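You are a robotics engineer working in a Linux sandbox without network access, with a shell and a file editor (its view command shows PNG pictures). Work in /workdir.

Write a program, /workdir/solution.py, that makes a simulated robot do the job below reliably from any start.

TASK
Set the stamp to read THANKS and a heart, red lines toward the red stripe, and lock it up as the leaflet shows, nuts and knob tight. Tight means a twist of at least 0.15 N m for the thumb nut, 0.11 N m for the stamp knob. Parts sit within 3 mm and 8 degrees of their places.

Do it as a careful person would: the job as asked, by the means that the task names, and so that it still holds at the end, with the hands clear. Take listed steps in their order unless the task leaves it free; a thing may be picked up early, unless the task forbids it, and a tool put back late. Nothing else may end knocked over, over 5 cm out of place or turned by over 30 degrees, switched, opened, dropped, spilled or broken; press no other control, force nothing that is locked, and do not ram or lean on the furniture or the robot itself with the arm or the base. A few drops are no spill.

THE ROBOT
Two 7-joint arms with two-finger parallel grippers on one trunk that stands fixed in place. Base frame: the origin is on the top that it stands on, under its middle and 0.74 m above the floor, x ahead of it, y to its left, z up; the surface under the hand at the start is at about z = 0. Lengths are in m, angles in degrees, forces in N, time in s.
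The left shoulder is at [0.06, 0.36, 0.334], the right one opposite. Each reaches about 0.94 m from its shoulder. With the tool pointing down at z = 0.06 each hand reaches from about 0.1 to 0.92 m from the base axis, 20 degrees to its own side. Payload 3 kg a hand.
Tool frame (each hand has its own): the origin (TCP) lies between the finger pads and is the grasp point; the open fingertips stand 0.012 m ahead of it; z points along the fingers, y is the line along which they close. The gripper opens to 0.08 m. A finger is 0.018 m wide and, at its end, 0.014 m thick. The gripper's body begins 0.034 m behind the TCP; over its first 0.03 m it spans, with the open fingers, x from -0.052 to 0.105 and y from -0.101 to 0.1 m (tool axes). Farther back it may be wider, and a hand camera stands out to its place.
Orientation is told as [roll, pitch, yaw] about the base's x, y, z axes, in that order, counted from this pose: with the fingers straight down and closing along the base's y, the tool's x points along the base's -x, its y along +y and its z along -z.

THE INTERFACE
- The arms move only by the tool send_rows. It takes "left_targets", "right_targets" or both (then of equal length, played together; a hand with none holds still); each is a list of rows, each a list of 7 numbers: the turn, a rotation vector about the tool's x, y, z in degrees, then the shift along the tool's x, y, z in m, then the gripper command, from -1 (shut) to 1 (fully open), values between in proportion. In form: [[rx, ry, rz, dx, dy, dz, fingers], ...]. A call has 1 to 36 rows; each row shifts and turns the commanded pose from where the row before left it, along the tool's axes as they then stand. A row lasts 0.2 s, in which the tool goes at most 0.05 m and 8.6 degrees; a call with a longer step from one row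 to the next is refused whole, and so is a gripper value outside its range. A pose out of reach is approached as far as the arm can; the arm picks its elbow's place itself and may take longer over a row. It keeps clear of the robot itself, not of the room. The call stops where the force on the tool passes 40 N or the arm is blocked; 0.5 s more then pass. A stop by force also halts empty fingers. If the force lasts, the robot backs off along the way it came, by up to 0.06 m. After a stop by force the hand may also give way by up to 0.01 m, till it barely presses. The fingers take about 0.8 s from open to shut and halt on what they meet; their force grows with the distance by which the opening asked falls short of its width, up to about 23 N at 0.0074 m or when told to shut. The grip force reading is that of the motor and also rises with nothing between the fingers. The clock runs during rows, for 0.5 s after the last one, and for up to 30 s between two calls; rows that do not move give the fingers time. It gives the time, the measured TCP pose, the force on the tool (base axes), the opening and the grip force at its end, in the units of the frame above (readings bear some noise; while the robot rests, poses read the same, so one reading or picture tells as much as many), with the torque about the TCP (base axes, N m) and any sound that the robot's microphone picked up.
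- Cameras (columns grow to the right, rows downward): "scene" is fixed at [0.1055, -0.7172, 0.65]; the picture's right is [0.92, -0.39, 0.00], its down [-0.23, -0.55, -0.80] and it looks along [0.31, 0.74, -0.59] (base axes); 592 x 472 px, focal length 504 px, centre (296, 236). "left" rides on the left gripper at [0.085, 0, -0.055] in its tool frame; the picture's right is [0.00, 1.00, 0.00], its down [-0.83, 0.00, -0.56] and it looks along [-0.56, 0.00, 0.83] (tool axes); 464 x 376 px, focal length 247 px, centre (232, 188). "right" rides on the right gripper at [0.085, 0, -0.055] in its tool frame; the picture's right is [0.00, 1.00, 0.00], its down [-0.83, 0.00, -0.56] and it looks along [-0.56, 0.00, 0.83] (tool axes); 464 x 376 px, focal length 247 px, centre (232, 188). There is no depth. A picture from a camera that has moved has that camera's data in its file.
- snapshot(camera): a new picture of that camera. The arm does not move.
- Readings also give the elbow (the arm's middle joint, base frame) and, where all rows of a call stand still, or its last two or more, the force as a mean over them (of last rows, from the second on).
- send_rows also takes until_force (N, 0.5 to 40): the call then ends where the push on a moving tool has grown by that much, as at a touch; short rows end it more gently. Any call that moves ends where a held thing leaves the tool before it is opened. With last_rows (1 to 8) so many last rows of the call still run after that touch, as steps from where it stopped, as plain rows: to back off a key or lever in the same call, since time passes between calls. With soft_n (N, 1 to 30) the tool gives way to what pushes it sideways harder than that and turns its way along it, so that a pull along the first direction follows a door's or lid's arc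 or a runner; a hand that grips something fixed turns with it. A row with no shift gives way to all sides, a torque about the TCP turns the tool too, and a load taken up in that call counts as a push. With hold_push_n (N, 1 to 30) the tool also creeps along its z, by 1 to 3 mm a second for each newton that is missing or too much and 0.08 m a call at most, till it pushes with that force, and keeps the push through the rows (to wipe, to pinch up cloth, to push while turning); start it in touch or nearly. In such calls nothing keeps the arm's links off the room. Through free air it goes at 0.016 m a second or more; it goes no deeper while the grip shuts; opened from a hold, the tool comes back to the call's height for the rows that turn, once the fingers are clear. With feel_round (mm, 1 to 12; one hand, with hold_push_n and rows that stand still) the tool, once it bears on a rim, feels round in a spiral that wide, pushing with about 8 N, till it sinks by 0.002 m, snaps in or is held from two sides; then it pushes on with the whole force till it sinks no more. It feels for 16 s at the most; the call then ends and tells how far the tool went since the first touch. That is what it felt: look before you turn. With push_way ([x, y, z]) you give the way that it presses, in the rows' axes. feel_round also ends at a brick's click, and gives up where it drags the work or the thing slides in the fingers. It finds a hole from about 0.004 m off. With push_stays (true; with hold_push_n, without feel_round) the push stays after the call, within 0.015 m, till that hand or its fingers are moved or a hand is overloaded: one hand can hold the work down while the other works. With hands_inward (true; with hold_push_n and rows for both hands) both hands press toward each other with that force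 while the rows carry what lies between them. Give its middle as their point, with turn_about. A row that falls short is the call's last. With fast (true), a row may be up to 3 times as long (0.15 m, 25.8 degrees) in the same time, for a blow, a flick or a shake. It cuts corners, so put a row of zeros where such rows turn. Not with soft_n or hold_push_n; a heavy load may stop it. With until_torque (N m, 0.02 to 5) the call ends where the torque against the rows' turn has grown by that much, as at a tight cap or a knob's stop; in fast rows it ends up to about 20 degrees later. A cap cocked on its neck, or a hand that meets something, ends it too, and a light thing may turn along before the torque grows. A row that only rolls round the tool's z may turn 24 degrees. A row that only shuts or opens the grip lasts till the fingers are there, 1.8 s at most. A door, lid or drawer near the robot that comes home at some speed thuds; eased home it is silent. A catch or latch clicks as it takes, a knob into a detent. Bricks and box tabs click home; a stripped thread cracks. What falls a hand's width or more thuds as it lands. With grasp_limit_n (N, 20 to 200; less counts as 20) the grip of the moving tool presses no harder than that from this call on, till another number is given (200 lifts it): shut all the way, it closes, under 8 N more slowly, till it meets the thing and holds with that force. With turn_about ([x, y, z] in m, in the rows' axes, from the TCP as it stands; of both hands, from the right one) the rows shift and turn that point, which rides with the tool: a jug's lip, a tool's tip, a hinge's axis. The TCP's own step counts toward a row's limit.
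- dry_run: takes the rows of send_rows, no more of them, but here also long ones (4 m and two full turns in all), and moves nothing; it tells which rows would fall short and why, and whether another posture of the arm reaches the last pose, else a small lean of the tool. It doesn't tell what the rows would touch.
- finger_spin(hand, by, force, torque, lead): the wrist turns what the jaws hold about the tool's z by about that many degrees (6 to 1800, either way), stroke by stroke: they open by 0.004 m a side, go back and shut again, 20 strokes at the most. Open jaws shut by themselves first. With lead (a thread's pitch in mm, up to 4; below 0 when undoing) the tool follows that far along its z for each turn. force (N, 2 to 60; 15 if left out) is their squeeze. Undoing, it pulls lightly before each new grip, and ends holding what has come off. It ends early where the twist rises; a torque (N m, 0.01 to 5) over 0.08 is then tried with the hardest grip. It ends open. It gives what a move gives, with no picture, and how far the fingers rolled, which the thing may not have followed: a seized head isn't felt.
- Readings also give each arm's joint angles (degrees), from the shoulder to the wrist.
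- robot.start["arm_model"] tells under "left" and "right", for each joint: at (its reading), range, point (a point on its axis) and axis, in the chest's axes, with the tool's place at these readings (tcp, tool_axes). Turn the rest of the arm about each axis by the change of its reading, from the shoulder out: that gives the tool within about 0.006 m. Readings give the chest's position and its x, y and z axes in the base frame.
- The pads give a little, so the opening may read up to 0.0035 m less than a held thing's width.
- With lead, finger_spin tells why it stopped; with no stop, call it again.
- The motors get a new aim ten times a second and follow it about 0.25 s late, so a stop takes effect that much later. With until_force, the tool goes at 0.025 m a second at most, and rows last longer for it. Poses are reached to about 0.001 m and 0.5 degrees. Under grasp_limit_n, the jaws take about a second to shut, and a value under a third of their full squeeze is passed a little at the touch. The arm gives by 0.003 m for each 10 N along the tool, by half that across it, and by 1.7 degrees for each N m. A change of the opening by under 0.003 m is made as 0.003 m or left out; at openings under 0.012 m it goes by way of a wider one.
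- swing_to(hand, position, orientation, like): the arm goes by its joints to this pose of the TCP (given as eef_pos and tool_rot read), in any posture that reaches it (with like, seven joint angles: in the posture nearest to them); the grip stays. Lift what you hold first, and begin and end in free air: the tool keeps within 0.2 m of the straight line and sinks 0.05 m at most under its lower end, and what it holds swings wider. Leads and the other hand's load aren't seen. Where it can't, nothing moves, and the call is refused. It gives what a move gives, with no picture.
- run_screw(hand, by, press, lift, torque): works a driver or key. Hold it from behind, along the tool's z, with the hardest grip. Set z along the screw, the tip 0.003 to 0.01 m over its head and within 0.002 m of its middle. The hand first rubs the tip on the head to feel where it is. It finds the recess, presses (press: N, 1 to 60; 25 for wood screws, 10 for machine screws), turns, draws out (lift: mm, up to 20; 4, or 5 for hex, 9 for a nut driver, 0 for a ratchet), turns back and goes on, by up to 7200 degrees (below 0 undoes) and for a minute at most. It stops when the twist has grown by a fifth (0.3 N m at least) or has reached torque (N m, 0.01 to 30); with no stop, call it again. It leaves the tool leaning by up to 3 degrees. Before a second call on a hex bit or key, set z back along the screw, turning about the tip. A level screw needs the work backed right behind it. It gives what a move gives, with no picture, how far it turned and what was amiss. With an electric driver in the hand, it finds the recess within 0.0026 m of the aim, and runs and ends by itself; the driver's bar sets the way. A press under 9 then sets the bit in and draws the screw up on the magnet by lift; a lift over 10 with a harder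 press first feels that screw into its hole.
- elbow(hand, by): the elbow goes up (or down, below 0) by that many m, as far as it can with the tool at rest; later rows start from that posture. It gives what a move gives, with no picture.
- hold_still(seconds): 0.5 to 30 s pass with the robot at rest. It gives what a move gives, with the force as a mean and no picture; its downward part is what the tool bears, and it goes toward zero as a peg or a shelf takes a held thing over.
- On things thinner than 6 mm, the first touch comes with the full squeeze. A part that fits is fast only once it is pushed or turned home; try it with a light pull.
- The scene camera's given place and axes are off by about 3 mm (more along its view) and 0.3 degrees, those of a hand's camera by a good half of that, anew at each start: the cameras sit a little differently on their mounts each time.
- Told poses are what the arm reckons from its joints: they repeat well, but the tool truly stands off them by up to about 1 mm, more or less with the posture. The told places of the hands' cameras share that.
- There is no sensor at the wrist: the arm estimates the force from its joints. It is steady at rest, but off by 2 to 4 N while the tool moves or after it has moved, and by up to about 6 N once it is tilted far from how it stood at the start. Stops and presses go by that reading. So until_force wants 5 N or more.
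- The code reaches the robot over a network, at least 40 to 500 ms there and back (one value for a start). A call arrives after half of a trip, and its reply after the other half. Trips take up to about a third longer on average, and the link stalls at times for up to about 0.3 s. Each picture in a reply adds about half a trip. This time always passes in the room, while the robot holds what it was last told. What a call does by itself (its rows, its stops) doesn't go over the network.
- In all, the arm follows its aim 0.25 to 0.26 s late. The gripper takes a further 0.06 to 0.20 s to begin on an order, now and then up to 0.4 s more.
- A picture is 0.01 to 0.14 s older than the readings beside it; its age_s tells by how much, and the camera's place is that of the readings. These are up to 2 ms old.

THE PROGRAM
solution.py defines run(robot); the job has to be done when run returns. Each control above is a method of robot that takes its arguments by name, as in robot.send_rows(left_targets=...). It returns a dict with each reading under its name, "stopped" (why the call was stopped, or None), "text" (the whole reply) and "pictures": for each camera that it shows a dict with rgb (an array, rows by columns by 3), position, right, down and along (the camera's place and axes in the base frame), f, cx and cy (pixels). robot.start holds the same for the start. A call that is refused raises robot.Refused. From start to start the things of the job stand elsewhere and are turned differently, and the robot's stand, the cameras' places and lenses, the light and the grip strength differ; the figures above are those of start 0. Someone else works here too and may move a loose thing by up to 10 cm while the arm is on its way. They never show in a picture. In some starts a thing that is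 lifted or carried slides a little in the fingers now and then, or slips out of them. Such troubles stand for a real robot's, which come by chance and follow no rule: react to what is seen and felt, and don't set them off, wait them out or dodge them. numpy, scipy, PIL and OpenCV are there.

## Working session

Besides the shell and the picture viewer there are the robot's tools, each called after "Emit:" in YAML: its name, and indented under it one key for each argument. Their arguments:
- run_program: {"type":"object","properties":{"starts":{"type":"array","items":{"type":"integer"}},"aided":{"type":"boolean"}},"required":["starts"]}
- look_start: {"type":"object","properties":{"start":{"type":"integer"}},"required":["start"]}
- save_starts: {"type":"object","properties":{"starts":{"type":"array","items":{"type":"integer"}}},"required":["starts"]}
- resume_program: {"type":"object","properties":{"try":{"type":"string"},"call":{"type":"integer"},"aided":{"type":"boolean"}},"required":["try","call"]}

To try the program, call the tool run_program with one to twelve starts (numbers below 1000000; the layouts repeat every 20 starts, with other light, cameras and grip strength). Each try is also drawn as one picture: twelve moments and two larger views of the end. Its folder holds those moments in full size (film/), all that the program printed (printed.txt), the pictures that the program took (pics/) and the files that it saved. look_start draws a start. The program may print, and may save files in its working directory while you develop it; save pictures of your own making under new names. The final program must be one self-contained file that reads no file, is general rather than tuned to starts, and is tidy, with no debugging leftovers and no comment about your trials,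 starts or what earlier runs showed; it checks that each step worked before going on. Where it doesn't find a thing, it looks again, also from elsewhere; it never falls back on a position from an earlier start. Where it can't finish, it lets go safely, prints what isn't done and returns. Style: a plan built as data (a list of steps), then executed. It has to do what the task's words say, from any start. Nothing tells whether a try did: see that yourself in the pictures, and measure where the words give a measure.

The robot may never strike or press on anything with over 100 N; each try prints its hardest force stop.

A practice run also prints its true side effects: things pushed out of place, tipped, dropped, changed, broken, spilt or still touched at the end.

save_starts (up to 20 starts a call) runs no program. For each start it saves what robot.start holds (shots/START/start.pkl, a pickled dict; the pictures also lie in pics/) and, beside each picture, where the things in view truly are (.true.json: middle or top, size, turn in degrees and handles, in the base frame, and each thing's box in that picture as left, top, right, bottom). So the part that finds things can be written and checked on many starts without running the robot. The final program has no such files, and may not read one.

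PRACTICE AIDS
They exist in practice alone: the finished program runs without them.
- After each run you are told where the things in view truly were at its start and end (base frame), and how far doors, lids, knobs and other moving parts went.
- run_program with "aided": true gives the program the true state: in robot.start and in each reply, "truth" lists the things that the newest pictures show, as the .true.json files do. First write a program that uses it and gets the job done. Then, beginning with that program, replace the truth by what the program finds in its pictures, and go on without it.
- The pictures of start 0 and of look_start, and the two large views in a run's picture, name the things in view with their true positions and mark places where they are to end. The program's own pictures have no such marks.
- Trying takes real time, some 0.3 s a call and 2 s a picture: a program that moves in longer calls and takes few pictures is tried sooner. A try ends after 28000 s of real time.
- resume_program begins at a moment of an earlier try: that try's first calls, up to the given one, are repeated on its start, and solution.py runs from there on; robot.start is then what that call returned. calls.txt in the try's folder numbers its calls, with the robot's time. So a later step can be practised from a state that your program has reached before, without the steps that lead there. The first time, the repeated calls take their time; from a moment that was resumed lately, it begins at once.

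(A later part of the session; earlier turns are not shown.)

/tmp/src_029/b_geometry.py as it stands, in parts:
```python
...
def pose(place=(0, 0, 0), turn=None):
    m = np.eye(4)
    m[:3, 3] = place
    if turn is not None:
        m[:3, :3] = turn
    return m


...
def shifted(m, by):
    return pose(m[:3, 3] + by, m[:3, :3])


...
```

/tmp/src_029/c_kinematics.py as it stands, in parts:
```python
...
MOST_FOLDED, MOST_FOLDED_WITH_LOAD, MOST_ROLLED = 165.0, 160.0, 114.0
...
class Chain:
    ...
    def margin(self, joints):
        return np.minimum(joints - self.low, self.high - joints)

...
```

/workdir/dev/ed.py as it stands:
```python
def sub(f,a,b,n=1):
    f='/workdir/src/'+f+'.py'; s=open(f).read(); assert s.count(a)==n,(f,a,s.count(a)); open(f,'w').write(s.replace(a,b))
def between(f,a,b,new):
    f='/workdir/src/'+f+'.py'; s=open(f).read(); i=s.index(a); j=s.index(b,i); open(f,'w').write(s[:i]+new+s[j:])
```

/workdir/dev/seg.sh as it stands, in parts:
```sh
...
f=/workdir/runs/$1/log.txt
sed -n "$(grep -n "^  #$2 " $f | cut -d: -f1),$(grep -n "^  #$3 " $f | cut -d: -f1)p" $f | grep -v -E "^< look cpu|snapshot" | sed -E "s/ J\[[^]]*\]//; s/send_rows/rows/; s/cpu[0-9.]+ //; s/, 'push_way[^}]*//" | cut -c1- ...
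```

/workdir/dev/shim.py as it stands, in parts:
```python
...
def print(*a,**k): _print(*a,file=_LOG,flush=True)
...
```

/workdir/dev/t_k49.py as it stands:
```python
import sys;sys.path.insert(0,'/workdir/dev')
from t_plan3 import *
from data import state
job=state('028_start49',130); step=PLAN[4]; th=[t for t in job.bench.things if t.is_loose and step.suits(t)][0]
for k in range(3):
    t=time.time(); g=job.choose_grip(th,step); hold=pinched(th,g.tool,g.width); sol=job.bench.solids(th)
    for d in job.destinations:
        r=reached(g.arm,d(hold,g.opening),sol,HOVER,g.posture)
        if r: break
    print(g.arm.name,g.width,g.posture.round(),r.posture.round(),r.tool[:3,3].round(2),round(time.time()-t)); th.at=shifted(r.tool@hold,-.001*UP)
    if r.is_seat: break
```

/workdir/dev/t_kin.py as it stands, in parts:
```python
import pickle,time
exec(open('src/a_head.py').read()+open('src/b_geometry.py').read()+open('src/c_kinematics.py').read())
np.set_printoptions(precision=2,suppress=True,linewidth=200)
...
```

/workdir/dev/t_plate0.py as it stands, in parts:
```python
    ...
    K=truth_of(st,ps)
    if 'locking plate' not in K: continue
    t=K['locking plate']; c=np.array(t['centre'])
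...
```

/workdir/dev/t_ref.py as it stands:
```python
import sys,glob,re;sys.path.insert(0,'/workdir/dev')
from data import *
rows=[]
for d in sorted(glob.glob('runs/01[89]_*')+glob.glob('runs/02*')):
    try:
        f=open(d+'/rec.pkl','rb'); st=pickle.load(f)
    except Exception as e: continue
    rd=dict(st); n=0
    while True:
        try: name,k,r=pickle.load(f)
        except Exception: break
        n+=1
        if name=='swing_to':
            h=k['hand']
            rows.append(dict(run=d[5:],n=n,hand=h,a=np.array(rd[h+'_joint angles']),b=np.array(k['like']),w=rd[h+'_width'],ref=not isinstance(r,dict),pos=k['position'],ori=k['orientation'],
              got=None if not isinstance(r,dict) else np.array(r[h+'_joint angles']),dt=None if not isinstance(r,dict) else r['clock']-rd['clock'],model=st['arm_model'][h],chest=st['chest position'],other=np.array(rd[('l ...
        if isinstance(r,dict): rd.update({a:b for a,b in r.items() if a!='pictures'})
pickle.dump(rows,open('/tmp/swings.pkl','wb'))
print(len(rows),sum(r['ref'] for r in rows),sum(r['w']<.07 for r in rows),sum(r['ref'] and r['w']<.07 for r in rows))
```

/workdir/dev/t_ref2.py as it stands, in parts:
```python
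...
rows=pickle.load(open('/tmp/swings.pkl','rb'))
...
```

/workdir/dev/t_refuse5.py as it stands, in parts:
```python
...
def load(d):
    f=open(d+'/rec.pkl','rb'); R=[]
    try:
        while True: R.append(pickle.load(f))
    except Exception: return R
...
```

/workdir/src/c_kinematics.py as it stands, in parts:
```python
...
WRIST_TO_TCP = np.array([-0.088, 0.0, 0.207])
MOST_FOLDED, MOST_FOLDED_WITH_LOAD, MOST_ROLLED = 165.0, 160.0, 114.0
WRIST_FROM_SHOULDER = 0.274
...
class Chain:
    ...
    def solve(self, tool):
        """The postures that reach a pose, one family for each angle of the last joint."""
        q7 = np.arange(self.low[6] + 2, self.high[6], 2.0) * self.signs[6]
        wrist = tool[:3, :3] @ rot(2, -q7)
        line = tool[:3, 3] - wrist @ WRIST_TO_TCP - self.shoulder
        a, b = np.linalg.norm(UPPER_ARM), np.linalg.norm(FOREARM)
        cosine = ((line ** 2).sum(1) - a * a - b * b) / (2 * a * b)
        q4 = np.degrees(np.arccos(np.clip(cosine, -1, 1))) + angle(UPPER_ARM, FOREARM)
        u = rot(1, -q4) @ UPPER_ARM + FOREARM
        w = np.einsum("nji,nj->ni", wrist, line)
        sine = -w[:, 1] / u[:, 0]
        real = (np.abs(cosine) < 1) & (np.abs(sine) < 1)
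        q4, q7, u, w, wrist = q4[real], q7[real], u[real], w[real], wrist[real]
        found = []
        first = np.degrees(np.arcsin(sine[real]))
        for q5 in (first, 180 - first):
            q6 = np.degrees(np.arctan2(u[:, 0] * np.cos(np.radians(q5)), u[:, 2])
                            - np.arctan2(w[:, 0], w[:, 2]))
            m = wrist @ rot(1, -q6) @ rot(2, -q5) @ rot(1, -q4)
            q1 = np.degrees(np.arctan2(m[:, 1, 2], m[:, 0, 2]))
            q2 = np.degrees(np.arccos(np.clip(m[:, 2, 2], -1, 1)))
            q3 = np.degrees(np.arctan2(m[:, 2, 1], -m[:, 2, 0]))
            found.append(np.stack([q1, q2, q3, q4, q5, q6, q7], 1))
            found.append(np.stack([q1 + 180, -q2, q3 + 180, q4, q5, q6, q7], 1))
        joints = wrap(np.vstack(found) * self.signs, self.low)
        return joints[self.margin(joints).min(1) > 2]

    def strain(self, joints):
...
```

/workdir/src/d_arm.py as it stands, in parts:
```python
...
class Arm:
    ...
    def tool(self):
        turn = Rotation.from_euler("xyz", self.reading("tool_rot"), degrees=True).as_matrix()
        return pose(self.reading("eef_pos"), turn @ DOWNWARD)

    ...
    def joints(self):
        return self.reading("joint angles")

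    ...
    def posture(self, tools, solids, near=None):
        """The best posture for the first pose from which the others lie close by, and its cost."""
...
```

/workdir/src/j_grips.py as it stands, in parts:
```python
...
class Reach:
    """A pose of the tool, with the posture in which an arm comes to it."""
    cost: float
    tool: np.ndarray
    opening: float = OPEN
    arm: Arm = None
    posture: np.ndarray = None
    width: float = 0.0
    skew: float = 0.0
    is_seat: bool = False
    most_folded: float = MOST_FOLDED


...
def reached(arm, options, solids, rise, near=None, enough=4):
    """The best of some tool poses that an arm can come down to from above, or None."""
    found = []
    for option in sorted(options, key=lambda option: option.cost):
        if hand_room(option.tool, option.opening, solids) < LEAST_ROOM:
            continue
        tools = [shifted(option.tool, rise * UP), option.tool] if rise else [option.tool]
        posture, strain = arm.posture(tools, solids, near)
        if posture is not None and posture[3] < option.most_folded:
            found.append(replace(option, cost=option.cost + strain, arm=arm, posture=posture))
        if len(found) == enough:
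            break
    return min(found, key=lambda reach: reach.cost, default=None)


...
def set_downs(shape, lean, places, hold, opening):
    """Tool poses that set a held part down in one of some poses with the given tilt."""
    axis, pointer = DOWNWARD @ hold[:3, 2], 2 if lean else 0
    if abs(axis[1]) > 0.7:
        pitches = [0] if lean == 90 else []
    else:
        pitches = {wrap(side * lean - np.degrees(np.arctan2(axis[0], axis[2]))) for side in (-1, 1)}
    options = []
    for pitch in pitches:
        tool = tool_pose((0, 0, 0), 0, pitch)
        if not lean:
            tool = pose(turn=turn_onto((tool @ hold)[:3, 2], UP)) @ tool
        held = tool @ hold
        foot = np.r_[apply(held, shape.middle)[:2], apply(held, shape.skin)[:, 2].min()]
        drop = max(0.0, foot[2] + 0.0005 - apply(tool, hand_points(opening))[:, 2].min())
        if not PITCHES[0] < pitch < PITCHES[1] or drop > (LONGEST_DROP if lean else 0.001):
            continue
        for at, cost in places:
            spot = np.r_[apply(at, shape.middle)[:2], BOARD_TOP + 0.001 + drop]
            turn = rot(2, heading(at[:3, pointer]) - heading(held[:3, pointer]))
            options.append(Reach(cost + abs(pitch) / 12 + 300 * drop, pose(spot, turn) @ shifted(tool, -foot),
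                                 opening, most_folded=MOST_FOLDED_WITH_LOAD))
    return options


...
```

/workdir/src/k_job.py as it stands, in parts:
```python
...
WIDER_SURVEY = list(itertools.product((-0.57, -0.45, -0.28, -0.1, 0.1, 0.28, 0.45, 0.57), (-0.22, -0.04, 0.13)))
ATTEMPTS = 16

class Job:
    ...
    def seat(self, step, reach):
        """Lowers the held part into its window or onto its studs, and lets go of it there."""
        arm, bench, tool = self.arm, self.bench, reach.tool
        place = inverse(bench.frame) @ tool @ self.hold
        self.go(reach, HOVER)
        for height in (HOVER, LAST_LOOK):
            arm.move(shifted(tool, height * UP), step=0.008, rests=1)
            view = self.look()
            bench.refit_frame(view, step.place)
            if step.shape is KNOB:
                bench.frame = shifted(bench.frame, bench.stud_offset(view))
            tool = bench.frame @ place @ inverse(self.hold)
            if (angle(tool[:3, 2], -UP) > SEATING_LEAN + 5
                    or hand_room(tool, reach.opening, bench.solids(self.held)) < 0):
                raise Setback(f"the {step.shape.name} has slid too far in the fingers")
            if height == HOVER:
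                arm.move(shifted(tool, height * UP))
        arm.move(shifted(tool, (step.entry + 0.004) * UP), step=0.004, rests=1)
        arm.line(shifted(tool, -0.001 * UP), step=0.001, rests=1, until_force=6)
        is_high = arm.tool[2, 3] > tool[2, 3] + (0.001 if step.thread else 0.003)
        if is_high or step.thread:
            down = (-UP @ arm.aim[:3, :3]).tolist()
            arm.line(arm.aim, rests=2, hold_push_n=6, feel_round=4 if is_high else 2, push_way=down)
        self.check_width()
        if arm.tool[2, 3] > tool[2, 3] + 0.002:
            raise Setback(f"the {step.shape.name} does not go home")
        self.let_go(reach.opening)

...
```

```bash
cd /workdir; grep -E "^  #(5[5-9]|6[0-9]|7[0-9]|9[0-9]|10[0-9]|11[0-9]) |^[a-z<>]" runs/029_start70/log.txt | sed -n '/do set the H/,/done: set the H/p' | grep -v -E "snapshot|look cpu|look_at_hold" | sed -E 's/F\[[^]]*\] //; s/it found no way there; nothing moved//' | cut -c1-170 | head -64
```

```text
> do set the H block
< find cpu3.9 H@[0.385,0.382,0.021]t0| letter h block err(tool) [ 0.2 -0.2  0.1] tilt 0.0/0 yaw 162.4/162.0
> take block set the H block
< choose_grip cpu0.5 left cost7.0 open0.032 z0.0350 lean0
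  #56 swing_to r t142 [0.381,-0.1264,0.2276] [-7.5,-3.6,123.3] w0.08 J[26,-20,10,159,12,34,-97] dJ1  
  #57 swing_to r t145 [0.3977,-0.5969,0.3608] [0.2,-0.1,-0.3] w0.08 J[-33,-25,-2,140,-1,65,-34] dJ2  
  #58 swing_to l t147 [0.3934,0.491,0.2219] [-3.6,2.7,-59.1] w0.08 J[-52,-25,33,158,15,48,-91] dJ4  
  #59 swing_to left REFUSED  [0.385 0.382 0.085] [-105.   40.   82.  162.  -76.   41. -151.]
  #60 swing_to l t149 [0.3966,0.4394,0.1676] [-11.2,1.1,-96.4] w0.08 J[-60,-18,51,158,14,45,-118] dJ4  
  #61 swing_to left REFUSED  [0.385 0.382 0.085] [-105.   40.   82.  162.  -76.   41. -151.]
  #62 swing_to l t151 [0.397,0.4264,0.1612] [-12.6,-0.9,-106.5] w0.08 J[-61,-18,55,158,14,46,-126] dJ0  
  #63 swing_to l t152 [0.4075,0.4145,0.1382] [-18.7,-9.9,-126.5] w0.08 J[-77,-4,71,151,-3,51,-133] dJ6  
  #64 swing_to l t154 [0.3999,0.402,0.1256] [-1.3,-4.6,-171.6] w0.08 J[-114,31,97,160,-52,43,-141] dJ3  
  #65 swing_to left REFUSED  [0.385 0.382 0.085] [-105.   40.   82.  162.  -76.   41. -151.]
  #66 swing_to l t156 [0.3996,0.4022,0.1556] [-1.4,-4.6,-170.7] w0.08 J[-120,38,105,159,-52,51,-140] dJ2  
  #67 swing_to l t158 [0.4072,0.3985,0.1236] [-0.9,1.0,168.7] w0.08 J[-113,42,92,160,-69,46,-151] dJ1  
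  #68 swing_to left REFUSED  [0.385 0.382 0.085] [-105.   40.   82.  162.  -76.   41. -151.]
  #69 swing_to l t159 [0.4113,0.4014,0.1551] [-0.9,1.5,171.9] w0.08 J[-118,46,100,160,-65,52,-150] dJ1  
  #70 swing_to l t160 [0.4097,0.4001,0.1399] [-0.9,0.9,170.6] w0.08 J[-116,44,97,160,-67,50,-150] dJ1  
  #71 swing_to l t162 [0.4079,0.3982,0.1244] [-0.9,0.9,168.8] w0.08 J[-113,42,93,160,-69,46,-151] dJ1  
  #72 swing_to left REFUSED  [0.385 0.382 0.085] [-105.   40.   82.  162.  -76.   41. -151.]
set the H block: the left arm finds no clear way
> recover
  #73 send_rows l t163 [0.4078,0.3983,0.1242] [-0.9,0.9,168.8] w0.08 J[-113,42,92,160,-69,46,-151]  
  #74 send_rows l t164 [0.4078,0.3983,0.1242] [-0.9,0.9,168.8] w0.08 J[-113,42,92,160,-69,46,-151]  
  #75 swing_to l t169 [0.4318,0.3813,0.0953] [-0.2,24.0,-0.1] w0.08 J[-55,16,50,144,-17,51,10] dJ2  
< find cpu3.8 H@[0.385,0.382,0.021]t0| letter h block err(tool) [-0.   0.4  0. ] tilt 0.0/0 yaw 162.4/162.0
> take block set the H block
< choose_grip cpu0.5 left cost6.2 open0.032 z0.0350 lean0
  #77 swing_to left REFUSED  [0.385 0.382 0.085] [-107.   49.   83.  161.  -81.   50.   31.]
  #78 swing_to l t176 [0.4102,0.382,0.1051] [-1.6,13.5,-7.6] w0.08 J[-94,27,83,153,-41,46,19] dJ2  
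  #79 swing_to left REFUSED  [0.385 0.382 0.085] [-107.   49.   83.  161.  -81.   50.   31.]
  #90 swing_to left REFUSED  [0.385 0.382 0.085] [-107.   49.   83.  161.  -81.   50.   31.]
set the H block: the left arm finds no clear way
> recover
  #91 send_rows l t188 [0.4017,0.3953,0.1206] [0.3,-0.4,-12.3] w0.08 J[-112,48,91,160,-73,52,30]  
  #92 send_rows l t189 [0.4017,0.3953,0.1206] [0.3,-0.4,-12.3] w0.08 J[-112,48,91,160,-73,52,30]  
  #93 swing_to l t192 [0.4307,0.381,0.0894] [-0.1,24.1,-0.3] w0.08 J[-59,19,54,144,-22,52,13] dJ1  
< find cpu4.7 H@[0.385,0.383,0.021]t0| letter h block err(tool) [0.3 0.6 0.2] tilt 0.0/0 yaw 162.1/162.0
> take block set the H block
< choose_grip cpu0.5 left cost6.6 open0.032 z0.0350 lean10
  #95 swing_to l t200 [0.3844,0.3827,0.085] [0.3,9.9,-17.9] w0.08 J[-97,30,82,159,-57,43,20] dJ2  
  #97 send_rows l t205 [0.3855,0.3835,0.0849] [0.2,10.0,-17.3] w0.0321 J[-97,30,82,158,-57,43,20]  
  #98 send_rows l t206 [0.3848,0.3834,0.0698] [0.2,10.0,-17.3] w0.0321 J[-91,30,75,158,-60,41,22]  
  #99 send_rows l t210 [0.385,0.3838,0.0342] [0.2,10.0,-17.4] w0.0321 J[-80,34,62,155,-68,38,28] {'until_force': 8} 
  #100 send_rows l t211 [0.3849,0.3838,0.0342] [0.2,10.0,-17.3] w0.0172 J[-80,34,62,155,-68,38,28]  
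  #102 send_rows l t214 [0.3845,0.3835,0.0848] [0.2,10.0,-17.4] w0.0172 J[-97,29,82,159,-56,42,20]  
> set_down 
  #104 swing_to l t219 [0.4295,0.3322,0.0851] [1.3,9.0,-50.7] w0.0172 J[-55,10,56,156,-36,28,-16] dJ3  
  #105 swing_to l t222 [0.4728,0.2802,0.0856] [0.1,9.6,-90.2] w0.0172 J[-10,11,20,149,-32,25,-51] dJ0  
  #107 send_rows l t227 [0.4727,0.2805,0.0855] [0.0,9.6,-90.1] w0.0172 J[-10,11,20,149,-32,25,-51]  
  #108 send_rows l t229 [0.4724,0.2808,0.0429] [0.1,9.6,-90.1] w0.0172 J[-7,19,14,147,-43,21,-42] {'until_force': 10} 
  #109 send_rows l t232 [0.4723,0.2799,0.0343] [0.1,9.6,-90.1] w0.0172 J[-6,21,13,146,-44,20,-41] {'until_force': 5} 
  #110 send_rows l t234 [0.4723,0.2799,0.0342] [0.0,9.6,-90.1] w0.0322 J[-6,21,13,146,-44,20,-41]  
  #111 send_rows l t236 [0.4721,0.2798,0.0823] [0.1,9.6,-90.1] w0.0322 J[-10,12,19,149,-33,25,-50]  
  #112 send_rows l t237 [0.4722,0.2797,0.0822] [0.0,9.6,-90.1] w0.0797 J[-10,12,19,149,-33,25,-50]  
  #113 swing_to l t240 [0.5109,0.2556,0.0899] [-0.1,24.0,-29.8] w0.0797 J[7,22,8,127,-11,56,-7] dJ0  
< find cpu3.1 H@[0.472,0.279,0.021]t0| letter h block err(tool) [0.6 1.1 0.3] tilt 0.0/0 yaw 90.1/90.0
> take block set the H block
< choose_grip cpu0.6 left cost1.1 open0.032 z0.0350 lean0
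  #115 swing_to l t246 [0.4982,0.2635,0.1027] [10.0,12.4,10.0] w0.0797 J[10,14,3,136,-7,45,28] dJ2  
  #116 swing_to l t247 [0.485,0.2717,0.1013] [7.5,1.8,48.4] w0.0797 J[17,10,-5,145,-2,32,63] dJ1  
  #117 swing_to l t249 [0.4715,0.2793,0.085] [-0.1,-0.1,90.3] w0.0797 J[21,10,-9,152,4,18,98] dJ2  
  #119 send_rows l t253 [0.4715,0.2782,0.085] [0.0,-0.2,90.6] w0.0317 J[21,10,-9,152,4,18,99]  
```

```bash
cd /workdir; python3 dev/t_ref.py; cat > dev/t_ref7.py <<'E'
from t_ref2 import *
seen=set()
for r in sorted(rows,key=lambda r:(r['ref'],abs(r['b'][4]))):
    if r['b'][3]>160.3 and abs(r['b'][4])<115:
        key=(r['ref'],tuple((r['b'][:6]/10).round()))
        if key in seen: continue
        seen.add(key)
        print('REF' if r['ref'] else 'ok ',r['run'][4:],r['hand'][0],round(r['w']*1000),r['b'].round().astype(int).tolist(),round(r['b'][3],1),'' if r['ref'] else (r['got']-r['b']).round().astype(int).tolist())
print(rows[0]['model']['range'])
E
python3 dev/t_ref7.py | sed 's/, /,/g' | head -90
```

```text
5262 188 1400 158
ok  start2 r 32 [81,2,-54,160,0,57,-183] 160.5 [2,0,-2,0,0,0,0]
ok  start55 r 23 [38,-1,0,161,0,21,61] 160.8 [-11,0,11,0,1,0,-1]
ok  start8 r 80 [20,-19,6,161,0,62,-5] 161.2 [0,0,0,0,0,0,0]
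ok  start9 r 80 [20,-20,5,162,-1,62,-5] 161.9 [0,0,0,0,0,0,0]
ok  start4 l 80 [23,-3,-20,162,1,44,3] 162.4 [-12,0,12,0,1,0,-1]
ok  start102 r 22 [29,-1,10,161,1,20,-7] 161.0 [-7,0,7,0,0,0,0]
ok  start62 r 23 [20,-1,19,161,1,20,1] 161.0 [-3,0,3,0,0,0,0]
ok  start55 l 80 [7,-16,-4,161,1,69,3] 161.1 [0,0,0,0,0,0,0]
ok  start102 r 80 [-17,-15,-8,160,1,69,5] 160.4 [0,0,-1,0,0,0,0]
ok  start46 l 80 [-15,0,13,161,-1,44,-1] 160.6 [9,0,-9,0,0,0,0]
ok  start2 r 80 [-9,-16,-17,161,-1,68,7] 160.6 [-1,0,0,0,0,0,0]
ok  start2 r 23 [12,-1,27,161,1,20,15] 160.9 [2,0,-2,0,1,0,-1]
ok  start51 r 80 [1,-1,24,160,-2,44,-3] 160.5 [19,0,-19,0,-1,0,1]
ok  start65 l 80 [-7,4,9,162,-2,14,-13] 162.2 [-4,0,4,0,-1,0,1]
ok  start14 l 80 [15,-2,10,162,-2,44,-3] 162.0 [1,0,-1,0,0,0,0]
ok  start184 l 80 [0,-17,3,162,3,69,1] 162.0 [0,0,-1,0,0,0,0]
ok  start43 l 80 [10,4,10,162,-3,14,-7] 162.0 [-3,0,2,0,-1,0,0]
ok  start184 l 80 [-11,-2,14,162,3,44,1] 162.4 [5,0,-5,0,0,0,0]
ok  start7 r 80 [6,-17,-8,162,-3,68,1] 162.1 [0,0,0,0,0,0,0]
ok  start111 r 80 [21,-2,3,161,-3,45,-3] 160.7 [-7,0,7,0,0,0,0]
ok  start42 l 80 [38,5,11,160,-4,15,19] 160.4 [2,0,-2,0,0,0,0]
ok  start5 l 80 [1,-2,34,161,4,45,1] 160.7 [8,0,-8,0,0,0,0]
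ok  start7 r 80 [13,-17,-16,162,-5,68,3] 162.3 [-1,0,1,0,0,0,0]
ok  start8 l 80 [-11,-2,19,163,6,43,3] 163.0 [3,0,-3,0,0,0,0]
ok  start102 r 32 [47,-1,2,162,-7,45,-185] 162.2 [-3,0,3,0,0,0,0]
ok  start58 r 32 [32,-2,-13,163,-7,40,-185] 162.9 [-2,0,0,-1,3,1,7]
ok  start7 l 80 [-1,8,12,160,-8,12,19] 160.3 [1,0,-1,0,2,0,-1]
ok  start59 r 80 [39,8,13,161,-8,12,15] 160.9 [0,0,0,0,-1,0,1]
ok  start70 r 80 [-18,7,14,162,-9,11,5] 161.7 [-2,0,1,0,-2,0,2]
ok  start48 r 80 [8,8,14,161,-9,12,31] 160.5 [1,0,-1,0,1,0,-1]
ok  start50 r 80 [-19,7,15,162,-10,11,-17] 161.9 [1,0,-1,0,0,0,0]
ok  start66 r 80 [15,8,-15,161,10,12,-79] 160.7 [-4,0,4,0,-1,0,0]
ok  start49 l 80 [-33,-21,-28,161,-10,62,9] 160.9 [0,0,0,0,0,0,0]
ok  start1 r 80 [23,-19,20,160,12,62,3] 160.3 [0,0,0,0,0,0,0]
ok  start42 l 80 [49,1,-18,162,22,50,11] 161.5 [-7,0,6,0,0,0,0]
ok  start47 l 80 [-67,-37,68,161,27,75,-31] 160.8 [2,3,-3,0,-3,-1,3]
ok  start59 l 80 [23,3,-8,162,32,42,-165] 162.1 [-1,0,1,0,0,0,0]
ok  start67 l 80 [-15,-35,59,160,33,70,-17] 160.3 [1,1,-1,0,-1,-1,1]
ok  start14 r 80 [-50,-41,62,162,36,73,-23] 161.7 [-1,-1,1,0,1,1,-1]
ok  start49 l 80 [-26,-28,57,161,36,76,-1] 160.9 [3,1,-3,0,-1,-1,1]
ok  start41 r 80 [-7,5,0,161,38,50,13] 161.4 [-5,0,5,0,0,0,0]
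ok  start109 l 80 [30,-1,-61,162,41,23,-129] 162.5 [-6,0,6,0,1,0,0]
ok  start58 r 80 [5,11,-31,162,68,63,7] 162.0 [-2,0,1,0,0,0,0]
ok  start48 l 80 [-35,15,21,162,-74,60,-3] 161.8 [1,0,0,0,0,0,0]
ok  start9 l 80 [33,-66,-100,161,-77,55,-55] 160.9 [1,3,0,0,2,-3,-1]
ok  start55 r 80 [-65,28,11,163,-110,-31,-13] 162.7 [-2,0,1,0,0,1,0]
REF start2 r 32 [81,2,-54,160,0,57,-183] 160.5 
REF start3 r 22 [49,-1,-10,161,-3,20,11] 161.1 
REF start3 r 22 [55,-1,-17,161,-3,21,41] 160.7 
REF start102 r 32 [47,-1,2,162,-7,45,-185] 162.2 
REF start58 r 33 [32,-2,-13,163,-7,40,-185] 162.9 
REF start44 l 80 [-61,78,64,161,-61,93,63] 161.0 
REF start70 l 80 [-105,40,82,162,-76,41,-151] 161.9 
REF start49 l 29 [-92,39,78,163,-80,39,1] 162.7 
REF start70 l 80 [-107,49,83,161,-81,50,31] 161.4 
REF start49 l 29 [85,-45,-99,163,-82,45,31] 163.0 
REF start49 l 29 [82,-54,-98,163,-85,54,-119] 162.8 
[[-164.0,164.0],[-99.0,99.0],[-164.0,164.0],[6.0,174.0],[-164.0,164.0],[-33.0,179.0],[-209.0,119.0]]
```

```bash
cd /workdir; python3 - <<'E'
import sys;sys.path.insert(0,'/workdir/dev')
from ed import *
sub('c_kinematics','MOST_FOLDED, MOST_FOLDED_WITH_LOAD, MOST_ROLLED = 165.0, 160.0, 114.0','MOST_FOLDED, MOST_ROLLED = 165.0, 114.0')
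sub('c_kinematics','''        return joints[self.margin(joints).min(1) > 2]
''','''        is_cramped = (joints[:, 3] > 160) & (np.abs(joints[:, 4]) > 50)
        return joints[(self.margin(joints).min(1) > 2) & ~is_cramped]
''')
sub('j_grips','''    most_folded: float = MOST_FOLDED
''','')
sub('j_grips','        if posture is not None and posture[3] < option.most_folded:\n','        if posture is not None:\n')
sub('j_grips','''            options.append(Reach(cost + abs(pitch) / 12 + 300 * drop, pose(spot, turn) @ shifted(tool, -foot),
                                 opening, most_folded=MOST_FOLDED_WITH_LOAD))
''','''            options.append(Reach(cost + abs(pitch) / 12 + 300 * drop, pose(spot, turn) @ shifted(tool, -foot), opening))
''')
E
OMP_NUM_THREADS=1 python3 dev/t_k49.py; sed -n '/do set the A/,/done: set the A/p' runs/029_start49/log.txt | grep -E "^(<|>|set|  hold)|left the tool|REFUSED" | grep -v -E "look cpu|> take|> recover" | sed -E 's/F\[[^]]*\] //; s/cpu[0-9.]+ //; s/J\[[^]]*\]//' | cut -c1-150 | head -70
```

```text
left 0.03 [ 58.  26. -70. 159.  67.  27. -41.] [ 83.  25. -72. 159.  63.  27. -47.] [0.41 0.38 0.03] 12
left 0.018 [   1.   10.  -16.  153.   58.   45. -157.] [  2.  15.  -2. 147.  27.  71.   9.] [0.32 0.28 0.04] 1
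right 0.018 [ 41.  49.  33.  92. -33.  49. -33.] [   6.   37.   46.  121.  -43.   40. -189.] [0.4  0.09 0.04] 0
> do set the A block
< find A@[0.46,0.427,0.021]t0| letter a block err(tool) [1.2 1.3 0.5] tilt 0.0/0 yaw 47.3/47.0
< choose_grip left cost0.9 open0.032 z0.0350 lean0
  hold support 0.59 moved [-1.1  0.  -0. ] 0.2deg
< look_at_hold [-1.2  0.  29.5] ax[-0.1  0.1] | letter a block err(tool) [-0.6  0.9 -0. ] tilt 0.2/0 yaw 46.8/47.0
  hold support 0.57 moved [0.  0.1 0. ] 0.4deg
< look_at_hold [-1.2  0.1 29.5] ax[-0.2 -0.3] | letter a block err(tool) [-0.7  0.5  0.4] tilt 0.2/0 yaw 46.7/47.0
> seat set the A block 
  #90 swing_to l t182 [0.4635,0.3075,0.0845] [0.2,0.1,-6.6] w0.0  dJ55  ['stopped (left hand): the held thing left the tool; the commanded pose is now
set the A block: the left arm did not arrive: stopped (left hand): the held thing left the tool; the commanded pose is now the measured one
< find A@[0.464,0.365,0.015]t90| letter a block err(tool) [2.3 1.3 1. ] tilt 90.0/90 yaw 4.6/5.0
< choose_grip left cost11.2 open0.032 z0.0220 lean50
set the A block: the block is no longer where it was
< find A@[0.504,0.432,0.015]t90| letter a block err(tool) [0.6 2.1 0.3] tilt 90.0/90 yaw 14.2/15.0
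< choose_grip left cost11.2 open0.032 z0.0230 lean35
  hold support 0.67 moved [-1.3  0.   0.9] 0.3deg
< look_at_hold [-20.4   0.   23.2] ax[54.8  0. ] | letter a block err(tool) [ 0.5 -0.4  0.7] tilt 89.7/90 yaw 14.1/15.0
  hold support 0.65 moved [-0.  -0.1 -0. ] 0.2deg
< look_at_hold [-20.4  -0.1  23.2] ax[54.8 -0.1] | letter a block err(tool) [ 0.1 -1.  -0.3] tilt 89.7/90 yaw 14.2/15.0
> set_down 
  #120 swing_to left REFUSED it found no way there; nothing moved [0.32  0.286 0.087] [ -9.  15.   9. 148.  24.  69.  11.]
  #122 swing_to l t261 [0.3631,0.3148,0.0874] [-23.2,32.1,-1.6] w0.0  dJ28  ['stopped (left hand): the held thing left the tool; the commanded pose is
set the A block: the left arm did not arrive: stopped (left hand): the held thing left the tool; the commanded pose is now the measured one
< find block@[0.328,0.279,0.021]t180| letter a block err(tool) [0.7 1.7 0.3] tilt 180.0/180 yaw -154.0/116.0
< choose_grip left cost14.5 open0.032 z0.0280 lean55
  hold support 0.82 moved [ 0.1 -0.2  0.2] 0.1deg
< look_at_hold [10.2 -0.2 -9.3] ax[-50.   -0.1] | letter a block err(tool) [1.  1.  1.2] tilt 179.8/180 yaw -155.2/116.0
  hold support 0.84 moved [-5.2 -0.1  4.4] 0.2deg
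< look_at_hold [ 5.  -0.2 -4.9] ax[-49.9  -0.2] | letter a block err(tool) [0.8 0.1 0.5] tilt 179.6/179 yaw -155.1/115.0
> put_back
< find block@[0.328,0.279,0.021]t180
< choose_grip right cost20.0 open0.032 z0.0250 lean35
  hold support 0.77 moved [-1.6 -0.1  1.1] 0.4deg
< look_at_hold [-7.6 -0.1 -8.1] ax[34.8 -0.4] | letter a block err(tool) [-1.6 -0.7  1.1] tilt 179.6/180 yaw -156.5/114.0
  hold support 0.84 moved [ 0. -0.  0.] 0.2deg
< look_at_hold [-7.6 -0.2 -8.1] ax[34.8 -0.2] | letter a block err(tool) [-0.9  0.3  1.4] tilt 179.8/180 yaw -156.5/114.0
> set_down 
  hold support 0.82 moved [ 0.   0.2 -0. ] 0.3deg
< look_at_hold [-7.6  0.1 -8.1] ax[34.8  0.1] | letter a block err(tool) [-1.2  0.   1.4] tilt 90.2/90 yaw 50.9/-60.0
< find A@[0.374,0.322,0.015]t90| letter a block err(tool) [ 0.5 -0.5  0.2] tilt 90.0/90 yaw -58.3/-59.0
< choose_grip left cost10.4 open0.032 z0.0230 lean30
  hold support 0.53 moved [-1.7 -0.1  1. ] 0.3deg
< look_at_hold [-24.8  -0.1  23.2] ax[60.1 -0.1] | letter a block err(tool) [-1.4 -2.1  0.8] tilt 90.1/90 yaw -58.3/-56.0
  hold support 0.66 moved [ 0.1 -0.   0.2] 0.2deg
< look_at_hold [-24.6  -0.1  23.4] ax[60.  -0.1] | letter a block err(tool) [-1.4 -1.6  1.3] tilt 90.0/90 yaw -58.4/-56.0
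> set_down 
  #227 swing_to left REFUSED it found no way there; nothing moved [0.32  0.286 0.09 ] [-11.  18.   9. 145.  24.  75.  11.]
  hold support 0.87 moved [0.  0.1 0. ] 0.3deg
< look_at_hold [-24.6  -0.   23.5] ax[60.2  0.1] | letter a block err(tool) [-1.4  0.5  1.7] tilt 0.4/2 yaw 119.7/119.0
< find A@[0.313,0.283,0.021]t0| letter a block err(tool) [0.8 0.5 0.3] tilt 0.0/0 yaw 120.3/120.0
< choose_grip right cost2.8 open0.032 z0.0350 lean0
  hold support 0.68 moved [-0.4 -0.1  0. ] 0.3deg
< look_at_hold [-0.8 -0.1 29.3] ax[ 0.1 -0.3] | letter a block err(tool) [ 0.2  0.1 -0. ] tilt 0.2/0 yaw 120.6/120.0
  hold support 0.62 moved [ 0. -0.  0.] 0.1deg
< look_at_hold [-0.8 -0.1 29.3] ax[-0.  -0.3] | letter a block err(tool) [ 0.1  0.5 -0.1] tilt 0.2/0 yaw 120.5/120.0
> seat set the A block 
  hold support 0.69 moved [0. 0. 0.] 0.1deg
< look_at_hold [-0.7 -0.1 29.4] ax[-0.1 -0.2] | letter a block err(tool) [ 0.3  0.2 -0. ] tilt 0.2/0 yaw -90.0/-90.0
< refit_frame [0.4027 0.1099 0.006 ] -89.59
  hold support 0.74 moved [0. 0. 0.] 0.0deg
< look_at_hold [-0.7 -0.1 29.4] ax[-0.1 -0.2] | letter a block err(tool) [-0.7 -0.   0.3] tilt 0.2/0 yaw -89.5/-90.0
< refit_frame [0.4029 0.1096 0.006 ] -89.56
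> secure set the A block
< shows_in_place True
```

```bash
cd /workdir; for r in 029_start49 028_start155 029_start64 029_start70; do echo "== $r"; sed -n '/do lay the plate/,/done: lay the plate/p' runs/$r/log.txt | grep -E "^(<|>|lay|  hold)|left the tool|REFUSED|feel_round|until_force': 6" | grep -v -E "look cpu|> take|> recover|hold support|> do " | sed -E "s/cpu[0-9.]+ //; s/J\[[^]]*\]//; s/, 'push_way[^}]*//; s/locking plate //; s/send_rows //; s/stopped in row.*/stop/; s/'hold_push_n': 6, //" | cut -c1-190 | head -40; done
```

```text
== 029_start49
< find plate@[0.323,-0.126,0.015]t0| err(tool) [ 0.4 -0.2 -0.4] tilt 0.0/0 yaw 176.3/-4.0
< choose_grip left cost2.3 open0.050 z0.0200 lean0
< look_at_hold [ 0.1  0.  14.3] ax[0.5 0.3] | err(tool) [ 1.2  1.9 -0.5] tilt 0.7/0 yaw 175.9/-4.0
< look_at_hold [ 0.1  0.  14.4] ax[0.5 0.8] | err(tool) [ 1.7  1.8 -0.5] tilt 1.0/0 yaw 175.8/-4.0
> seat lay the plate over the studs 
< look_at_hold [ 0.1  0.  14.4] ax[0.7 1.9] | err(tool) [ 3.1  0.6 -0.4] tilt 1.1/1 yaw 90.7/-89.0
< refit_frame [0.4028 0.1108 0.006 ] -90.22
< look_at_hold [ 0.1 -0.  14.4] ax[0.4 3.1] | err(tool) [3.5 1.  0.4] tilt 1.4/2 yaw 89.6/-90.0
< refit_frame [0.4029 0.1106 0.006 ] -90.24
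  #467 l t984 [0.403,0.1102,0.0655] [3.2,0.1,-90.4] F[-0.5,-0.2,1.1] w0.035  {'until_force': 6} ["stop
  #468 l t988 [0.4018,0.1113,0.0543] [3.3,0.3,-90.3] F[-1.0,-1.4,1.1] w0.035  {'feel_round': 4} ['the left tool went since the first touch: [-0.0005, 0.0017, -0.011]', 'stop
lay the plate over the studs: the plate does not go home
< look_at_hold [ 0.1  0.  14.4] ax[0.7 2.2] | err(tool) [3.3 1.1 0.3] tilt 1.1/4 yaw 89.6/-90.0
> seat lay the plate over the studs 
< look_at_hold [ 0.2  0.2 14.5] ax[0.6 1.4] | err(tool) [ 2.9  0.9 -0.3] tilt 0.8/3 yaw 89.7/-90.0
< refit_frame [0.4031 0.1107 0.006 ] -90.34
< look_at_hold [ 0.1  0.  14.5] ax[0.9 2.8] | err(tool) [ 2.9  0.7 -0.7] tilt 1.5/2 yaw 89.5/-90.0
< refit_frame [0.4031 0.1106 0.006 ] -90.37
  #478 l t1000 [0.4031,0.1097,0.0656] [2.7,0.6,-90.5] F[-1.1,1.3,1.0] w0.035  {'until_force': 6} ["stop
  #479 l t1005 [0.4027,0.1121,0.0507] [2.3,1.1,-90.2] F[-0.8,-0.9,3.0] w0.035  {'feel_round': 4} ['the left tool went since the first touch: [-0.0003, 0.0025, -0.0147]', 'stop
> secure lay the plate over the studs
< shows_in_place True
== 028_start155
< find plate@[0.398,-0.285,0.024]t0| err(tool) [ 0.2  0.3 -0.4] tilt 0.0/0 yaw 90.0/-90.0
< choose_grip left cost2.2 open0.050 z0.0240 lean0
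< look_at_hold [ 0.3 -0.1  8.5] ax[0.4 0.5] | err(tool) [-0.7  0.7 -0.5] tilt 0.5/0 yaw 90.0/-90.0
< look_at_hold [ 0.3 -0.   8.5] ax[0.4 0.9] | err(tool) [-0.5  0.3 -0.3] tilt 0.9/0 yaw 90.1/-90.0
> seat lay the plate over the studs 
< look_at_hold [0.3 0.  8.6] ax[0.5 0.9] | err(tool) [-0.7  0.5 -0.5] tilt 0.1/1 yaw 89.9/-90.0
< refit_frame [ 0.3533 -0.0395  0.006 ] -89.95
< look_at_hold [0.3 0.1 8.6] ax[0.6 1. ] | err(tool) [-0.2  0.4  0.1] tilt 0.1/1 yaw 89.9/-90.0
< refit_frame [ 0.353  -0.0394  0.006 ] -89.92
  #235 l t444 [0.3534,-0.04,0.0467] [1.0,1.0,-90.1] F[-0.3,-0.6,0.2] w0.0353  {'until_force': 6} ["stop
lay the plate over the studs: the plate does not go home
< look_at_hold [0.3 0.1 8.6] ax[0.4 0.8] | err(tool) [-0.4  0.4 -0.3] tilt 0.4/1 yaw 90.0/-90.0
> seat lay the plate over the studs 
< look_at_hold [0.3 0.1 8.6] ax[0.5 0.4] | err(tool) [-0.6  0.6 -0.3] tilt 0.7/1 yaw 89.9/-90.0
< refit_frame [ 0.3531 -0.0391  0.006 ] -89.98
< look_at_hold [ 0.3 -0.   8.6] ax[0.3 0.3] | err(tool) [-0.6  0.5 -0.5] tilt 0.3/1 yaw 89.8/-90.0
< refit_frame [ 0.3532 -0.0392  0.006 ] -89.97
  #245 l t457 [0.354,-0.0396,0.0474] [0.4,0.5,-90.0] F[-0.4,-1.3,0.0] w0.0353  {'until_force': 6} ["stop
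lay the plate over the studs: the plate does not go home
< look_at_hold [0.3 0.1 8.6] ax[0.4 0.4] | err(tool) [-0.2  0.6 -0.2] tilt 0.1/1 yaw 90.0/-90.0
> put_back
  #249 l t468 [0.3979,-0.286,0.0247] [0.1,-0.1,-90.0] F[-0.2,-1.5,0.1] w0.0353  {'until_force': 6} 
< find plate@[0.398,-0.284,0.025]t0| err(tool) [ 0.   0.7 -0.5] tilt 0.0/0 yaw 90.0/-90.0
< choose_grip left cost1.2 open0.050 z0.0240 lean0
< look_at_hold [-0.   0.   8.8] ax[ 0.4 -0.5] | err(tool) [-1.   0.2 -0.5] tilt 0.8/0 yaw 90.1/-90.0
< look_at_hold [-0.  -0.   8.8] ax[ 0.3 -0. ] | err(tool) [-0.2  0.2  0. ] tilt 0.3/0 yaw 90.0/-90.0
> seat lay the plate over the studs 
< look_at_hold [-0.   0.1  8.9] ax[ 0.7 -0. ] | err(tool) [-0.6  0.5 -0.3] tilt 0.5/0 yaw 90.0/-90.0
< refit_frame [ 0.3533 -0.0391  0.006 ] -89.89
< look_at_hold [-0.   0.   8.9] ax[ 0.6 -0.6] | err(tool) [-0.9  0.3 -0.6] tilt 0.6/1 yaw 90.0/-90.0
< refit_frame [ 0.3532 -0.039   0.006 ] -89.89
  #271 l t510 [0.3531,-0.0395,0.0449] [-0.6,0.1,-89.9] F[-1.0,-1.0,0.3] w0.0353  {'until_force': 6} ["stop
> secure lay the plate over the studs
< shows_in_place True
== 029_start64
< find plate@[0.429,-0.341,0.02]t18| err(tool) [-1.5 -2.6  1.8] tilt 18.4/8 yaw 33.8/34.0
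< choose_grip right cost8.3 open0.020 z0.0321 lean10
< look_at_hold [ 1.5  0.7 22.1] ax[-10.1  -0.4] | err(tool) [-1.2  1.4  3.1] tilt 20.2/11 yaw 36.7/31.0
< look_at_hold [ 1.5  1.3 22.1] ax[-8.6 -1. ] | err(tool) [-1.2  1.5  3. ] tilt 18.8/11 yaw 36.4/30.0
> set_down 
< look_at_hold [ 1.5  1.3 22.1] ax[-8.8 -1.4] | err(tool) [-1.3  1.8  1.6] tilt 0.4/8 yaw 89.7/83.0
< find plate@[0.241,0.008,0.014]t0| err(tool) [ 0.6 -0.7 -0.2] tilt 0.0/0 yaw 83.9/83.0
< choose_grip right cost1.9 open0.050 z0.0200 lean0
< look_at_hold [-0.8  0.2 13.9] ax[ 1.  -1.1] | err(tool) [ 0.1  0.6 -0.5] tilt 1.4/0 yaw 84.0/83.0
< look_at_hold [-0.8 -0.  15.4] ax[ 0.  -1.3] | err(tool) [0.5 0.9 1.3] tilt 1.2/0 yaw 83.8/83.0
> seat lay the plate over the studs 
< look_at_hold [-0.8 -0.1 15.4] ax[-0.1 -1. ] | err(tool) [-0.1 -0.1  0.7] tilt 0.5/1 yaw 90.3/90.0
< refit_frame [ 0.3531 -0.0389  0.006 ] -89.45
< look_at_hold [-0.8 -0.  15.4] ax[-0.2 -0.7] | err(tool) [0.4 0.8 1.7] tilt 0.1/1 yaw 90.4/90.0
< refit_frame [ 0.3528 -0.0408  0.006 ] -89.44
  #282 r t506 [0.3527,-0.0412,0.0502] [-0.8,0.0,90.6] F[1.6,0.2,-0.2] w0.035  {'until_force': 6} ["stop
> secure lay the plate over the studs
< shows_in_place True
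== 029_start70
< find plate@[0.447,-0.234,0.024]t0| err(tool) [ 0.7  1.2 -0.2] tilt 0.0/0 yaw 90.3/-90.0
< choose_grip right cost1.0 open0.050 z0.0240 lean0
< look_at_hold [-0.1 -0.1  8.4] ax[ 0.3 -0.4] | err(tool) [-0.3  0.1 -0.5] tilt 0.4/0 yaw 90.0/-90.0
  #269 r t551 [0.4479,-0.2351,0.0642] [-0.2,-0.1,90.1] F[1.1,-1.1,1.7] w0.0   ['stop
lay the plate over the studs: the right hand did not arrive: stop
< find plate@[0.448,-0.235,0.024]t0| err(tool) [1.3 0.3 0.1] tilt 0.0/0 yaw 90.7/-89.0
< choose_grip right cost1.0 open0.050 z0.0240 lean0
< look_at_hold [ 0.3 -0.1  8.2] ax[ 0.3 -0.7] | err(tool) [-0.   0.3 -0.4] tilt 0.9/0 yaw 90.6/-89.0
< look_at_hold [ 0.3 -0.   8.3] ax[ 0.5 -0.9] | err(tool) [ 0.4 -0.5  0.4] tilt 1.2/0 yaw 90.6/-90.0
> seat lay the plate over the studs 
< look_at_hold [0.3 0.  8.3] ax[ 0.4 -0. ] | err(tool) [-0.   0.6 -0.3] tilt 0.9/1 yaw 90.4/-90.0
< refit_frame [0.403  0.0098 0.006 ] -89.73
< look_at_hold [0.3 0.  8.3] ax[ 0.5 -0.2] | err(tool) [ 0.2 -0.2 -0.6] tilt 0.2/0 yaw 90.5/-90.0
< refit_frame [0.4032 0.0099 0.006 ] -89.67
  #292 r t595 [0.4033,0.0107,0.0442] [-0.1,0.0,90.3] F[0.9,0.9,2.3] w0.0352  {'until_force': 6} ["stop
> secure lay the plate over the studs
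< shows_in_place True
```

```bash
cd /workdir; python3 - <<'E'
import sys;sys.path.insert(0,'/workdir/dev')
from ed import *
sub('k_job','is_high = arm.tool[2, 3] > tool[2, 3] + (0.001 if step.thread else 0.003)','is_high = arm.tool[2, 3] > tool[2, 3] + step.entry / 3')
sub('k_job','        if arm.tool[2, 3] > tool[2, 3] + 0.002:\n','        if arm.tool[2, 3] > tool[2, 3] + max(0.002, step.entry / 3):\n')
sub('k_job','ATTEMPTS = 16','ATTEMPTS = 24')
E
awk 'length>120{print FILENAME":"FNR": "$0}' src/*.py; cat dev/t_seat.py; cat dev/t_spin.py; python3 dev/t_spin.py 'runs/029*' 2>&1 | cut -c1-200 | head -40
```

```text
import re,glob,sys,numpy as np
np.set_printoptions(precision=1,suppress=True)
num=lambda s:np.array([float(x) for x in re.findall(r'-?\d+\.?\d*',s)])
P=lambda l:np.array(eval(re.search(r't\d+ (\[[^]]*\])',l)[1]))*1000
for d in sorted(g for a in sys.argv[2:] for g in glob.glob(a)):
    L=open(d+'/log.txt').read().split('\n')
    for i,l in enumerate(L):
        if l.startswith('> seat') and sys.argv[1] in l:
            o=[];fr=None
            for m in L[i+1:i+40]:
                if m.startswith('< refit'): fr=num(m.split('cpu')[1])[1:3]*1000; o.append(f'fr{fr}')
                if m.startswith('< stud'): o.append(f"so{num(m.split('cpu')[1])[1:3]}")
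                if 'err(tool)' in m: e=re.search(r'err\(tool\) (\[[^]]*\])',m)[1].replace(' ',',')
                if "'until_force': 6" in m: o.append(f'at{P(m)}'); n=m.split()[0]
                if 'feel_round' in m: o.append(f"feel{re.search(r'round.: (.)',m)[1]}>{P(m)}")
                if m.startswith(('> secure','> recover')): break
            print(d[9:],n,*o,e)
import re,glob,sys,numpy as np
np.set_printoptions(precision=1,suppress=True)
for d in sorted(g for a in sys.argv[1:] for g in glob.glob(a)):
    L=open(d+'/log.txt').read().split('\n'); out=[]
    P=lambda l:np.array(eval(re.search(r't\d+ (\[[^]]*\])',l)[1]))*1000
    for i,l in enumerate(L):
        if l.startswith('< refit_frame'): fr=[float(x) for x in re.findall(r'-?[\d.]+',l.split('cpu')[1])[1:]]; off=np.zeros(3)
        if l.startswith('< stud_offset'): off=np.array([float(x) for x in re.findall(r'-?[\d.]+',l.split('cpu')[1])[1:]])
        if l.startswith('> screw_down') and 'until_force' in L[i+1]:
            x={'left':-88,'right':88}.get(l.split()[4],0); a=np.radians(fr[3])
            c=np.array(fr[:3])*1000+(x*np.cos(a),x*np.sin(a),56 if x else 78)+off
            sp=[]
            for m in L[i+2:i+10]:
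                if 'finger_spin' not in m: break
                sp.append(m)
            out.append(f"{l.split()[4][0]}{P(L[i+1])-c} end{(P(sp[-1])-c)[2]:.1f} r{sum(float(re.search(r'rolled: ([-\d.]+)',m)[1]) for m in sp):.0f}" if sp else '?')
    print(d[5:],*out)
029_start49 ? r[ 0.1 -0.1 -0.7] end-3.1 r990 k[ 0.4 -0.2  0. ] end-4.1 r1070
029_start60 l[0.1 0.  0.1] end-1.7 r980 r[-0.   0.1  0.4] end-3.2 r1030 k[-0.3 -0.6  0.4] end-2.0 r1210
029_start61 l[-0.1  0.  -0.3] end-2.9 r1180 r[0.2 0.7 0.2] end-1.8 r1210 k[-0.1  0.6  0.2] end-2.2 r1140
029_start62 l[ 0.6 -0.2 -0.2] end-2.7 r1110 r[ 0.3  0.3 -0.1] end-1.4 r1050 k[0.5 0.2 0.3] end-2.4 r1210
029_start63 l[0.6 0.3 0.3] end-3.2 r1160 r[ 0.  -0.2 -0.3] end-4.4 r1160 ?
029_start64 l[-0.3  0.8 -0.2] end-2.7 r1180 ? ?
029_start65 l[ 0.5 -0.1 -0.4] end-2.9 r1150 ? k[0.3 0.8 0.5] end-1.3 r1110
029_start66 ? r[-0.2 -0.1 -0.1] end-4.4 r1190 k[ 0.2  0.5 -0.5] end-5.3 r1000
029_start67 l[ 0.3 -0.1  0.1] end-4.0 r1180 r[0.  0.6 0.5] end-3.7 r1190 ?
029_start68 l[-0.1 -0.3 -0.1] end-2.0 r1010 r[ 0.4 -0.1  0.2] end-3.1 r990 k[ 0.2 -0.4 -0.1] end-3.2 r1120
029_start69 l[-0.3  0.7 -0.1] end-2.9 r1070 r[ 0.2 -0.3  0.5] end-3.4 r990 ?
029_start70 l[-0.5  0.4  0.1] end-3.7 r1150 r[0.3 0.4 0.5] end-2.7 r1000 k[-0.   0.4  0. ] end-3.6 r1200
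```

```bash
cd /workdir; grep finger_spin runs/029_start66/log.txt | sed -E 's/J\[[^]]*\]//; s/\{[^}]*\}//' | cut -c1-330; python3 - <<'E'
import sys,glob,re;sys.path.insert(0,'/workdir/dev')
import pickle,collections
C=collections.Counter()
for d in sorted(glob.glob('runs/029*')+glob.glob('runs/028*')):
    f=open(d+'/rec.pkl','rb'); pickle.load(f)
    while True:
        try: n,k,r=pickle.load(f)
        except Exception: break
        if n=='finger_spin': C[re.sub(r'[\d.]+','#',str(r['stopped']))]+=1; last=r
print(C); print(last['text'][-900:]); print([k for k in last if not k.startswith(('left','right'))])
E
```

```text
  #341 finger_spin l t698 [0.3528,0.0488,0.0576] [-0.7,0.0,78.5] F[-0.4,-0.3,1.9] w0.036   ['fingers rolled: 1180.0', 'strokes: 7']
  #343 finger_spin l t758 [0.3531,0.0487,0.0556] [0.0,-0.1,77.9] F[-0.6,-0.2,0.6] w0.0348   ['fingers rolled: 900.0', 'strokes: 6']
  #345 finger_spin l t783 [0.3533,0.0479,0.0563] [0.0,0.0,-172.6] F[-0.9,-0.4,-0.3] w0.0344   ['fingers rolled: 125.0', 'strokes: 3', 'stopped: the twist at the wrist rose to the torque asked for']
  #371 finger_spin l t888 [0.3527,-0.1279,0.0576] [-0.3,-0.7,69.6] F[0.7,0.3,3.4] w0.0364   ['fingers rolled: 1190.0', 'strokes: 7']
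  #373 finger_spin l t950 [0.3533,-0.1269,0.0552] [-0.1,-0.1,69.1] F[-0.3,-1.4,0.8] w0.0364   ['fingers rolled: 900.0', 'strokes: 6']
  #375 finger_spin l t974 [0.3524,-0.1275,0.0562] [0.0,0.1,166.6] F[1.4,2.4,0.4] w0.0372   ['fingers rolled: 71.0', 'strokes: 3', 'stopped: the twist at the wrist rose to the torque asked for']
  #421 finger_spin l t1116 [0.3528,-0.0383,0.0787] [-0.2,-0.4,79.0] F[-2.2,-0.6,1.1] w0.0504   ['fingers rolled: 1000.0', 'strokes: 7']
  #423 finger_spin l t1180 [0.3527,-0.0386,0.0773] [-0.4,-0.5,78.5] F[0.0,0.8,-0.6] w0.0504   ['fingers rolled: 900.0', 'strokes: 6']
  #425 finger_spin l t1218 [0.353,-0.0394,0.0767] [-0.6,-0.5,-129.9] F[-0.5,0.3,-0.1] w0.0508   ['fingers rolled: 260.0', 'strokes: 4', 'stopped: the twist at the wrist rose to the torque asked for']
Counter({'None': 131, 'the twist at the wrist rose to the torque asked for': 69})
clock: 1287.9
left_eef_pos: [0.4037, 0.0101, 0.0772]
left_tool_rot: [-0.2, 0.0, -109.4]
left_contact_force: [0.2, 1.5, -0.1]
left_mean force: [0.15, 1.47, -0.08]
left_torque: [-0.26, 0.05, -0.13]
left_width: 0.0506
left_grasp_force: 0.0
left_joint angles: [11.4, 22.3, 30.6, 137.6, -26.4, 25.5, -45.1]
left_elbow: [0.234, 0.282, 0.6001]
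right_eef_pos: [0.3977, -0.5962, 0.3605]
right_tool_rot: [-0.2, -0.1, 0.0]
right_contact_force: [0.7, 0.2, 1.5]
right_mean force: [0.7, 0.12, 1.55]
right_torque: [0.0, 0.15, 0.1]
right_width: 0.0797
right_grasp_force: 0.1
right_joint angles: [-33.3, -25.1, -1.5, 140.1, -0.8, 64.7, -34.3]
right_elbow: [0.0092, -0.329, 0.655]
chest position: [-0.0, 0.0001, 0.3337]
chest axes: [[1.0, 0.0, 0.0], [0.0, 1.0, 0.0], [0.0, 0.0, 1.0]]
fingers rolled: 184.0
strokes: 4
stopped: the twist at the wrist rose to the torque asked for
['stopped', 'text', 'clock', 'chest position', 'chest axes', 'fingers rolled', 'strokes', 'truth', 'pictures']
```

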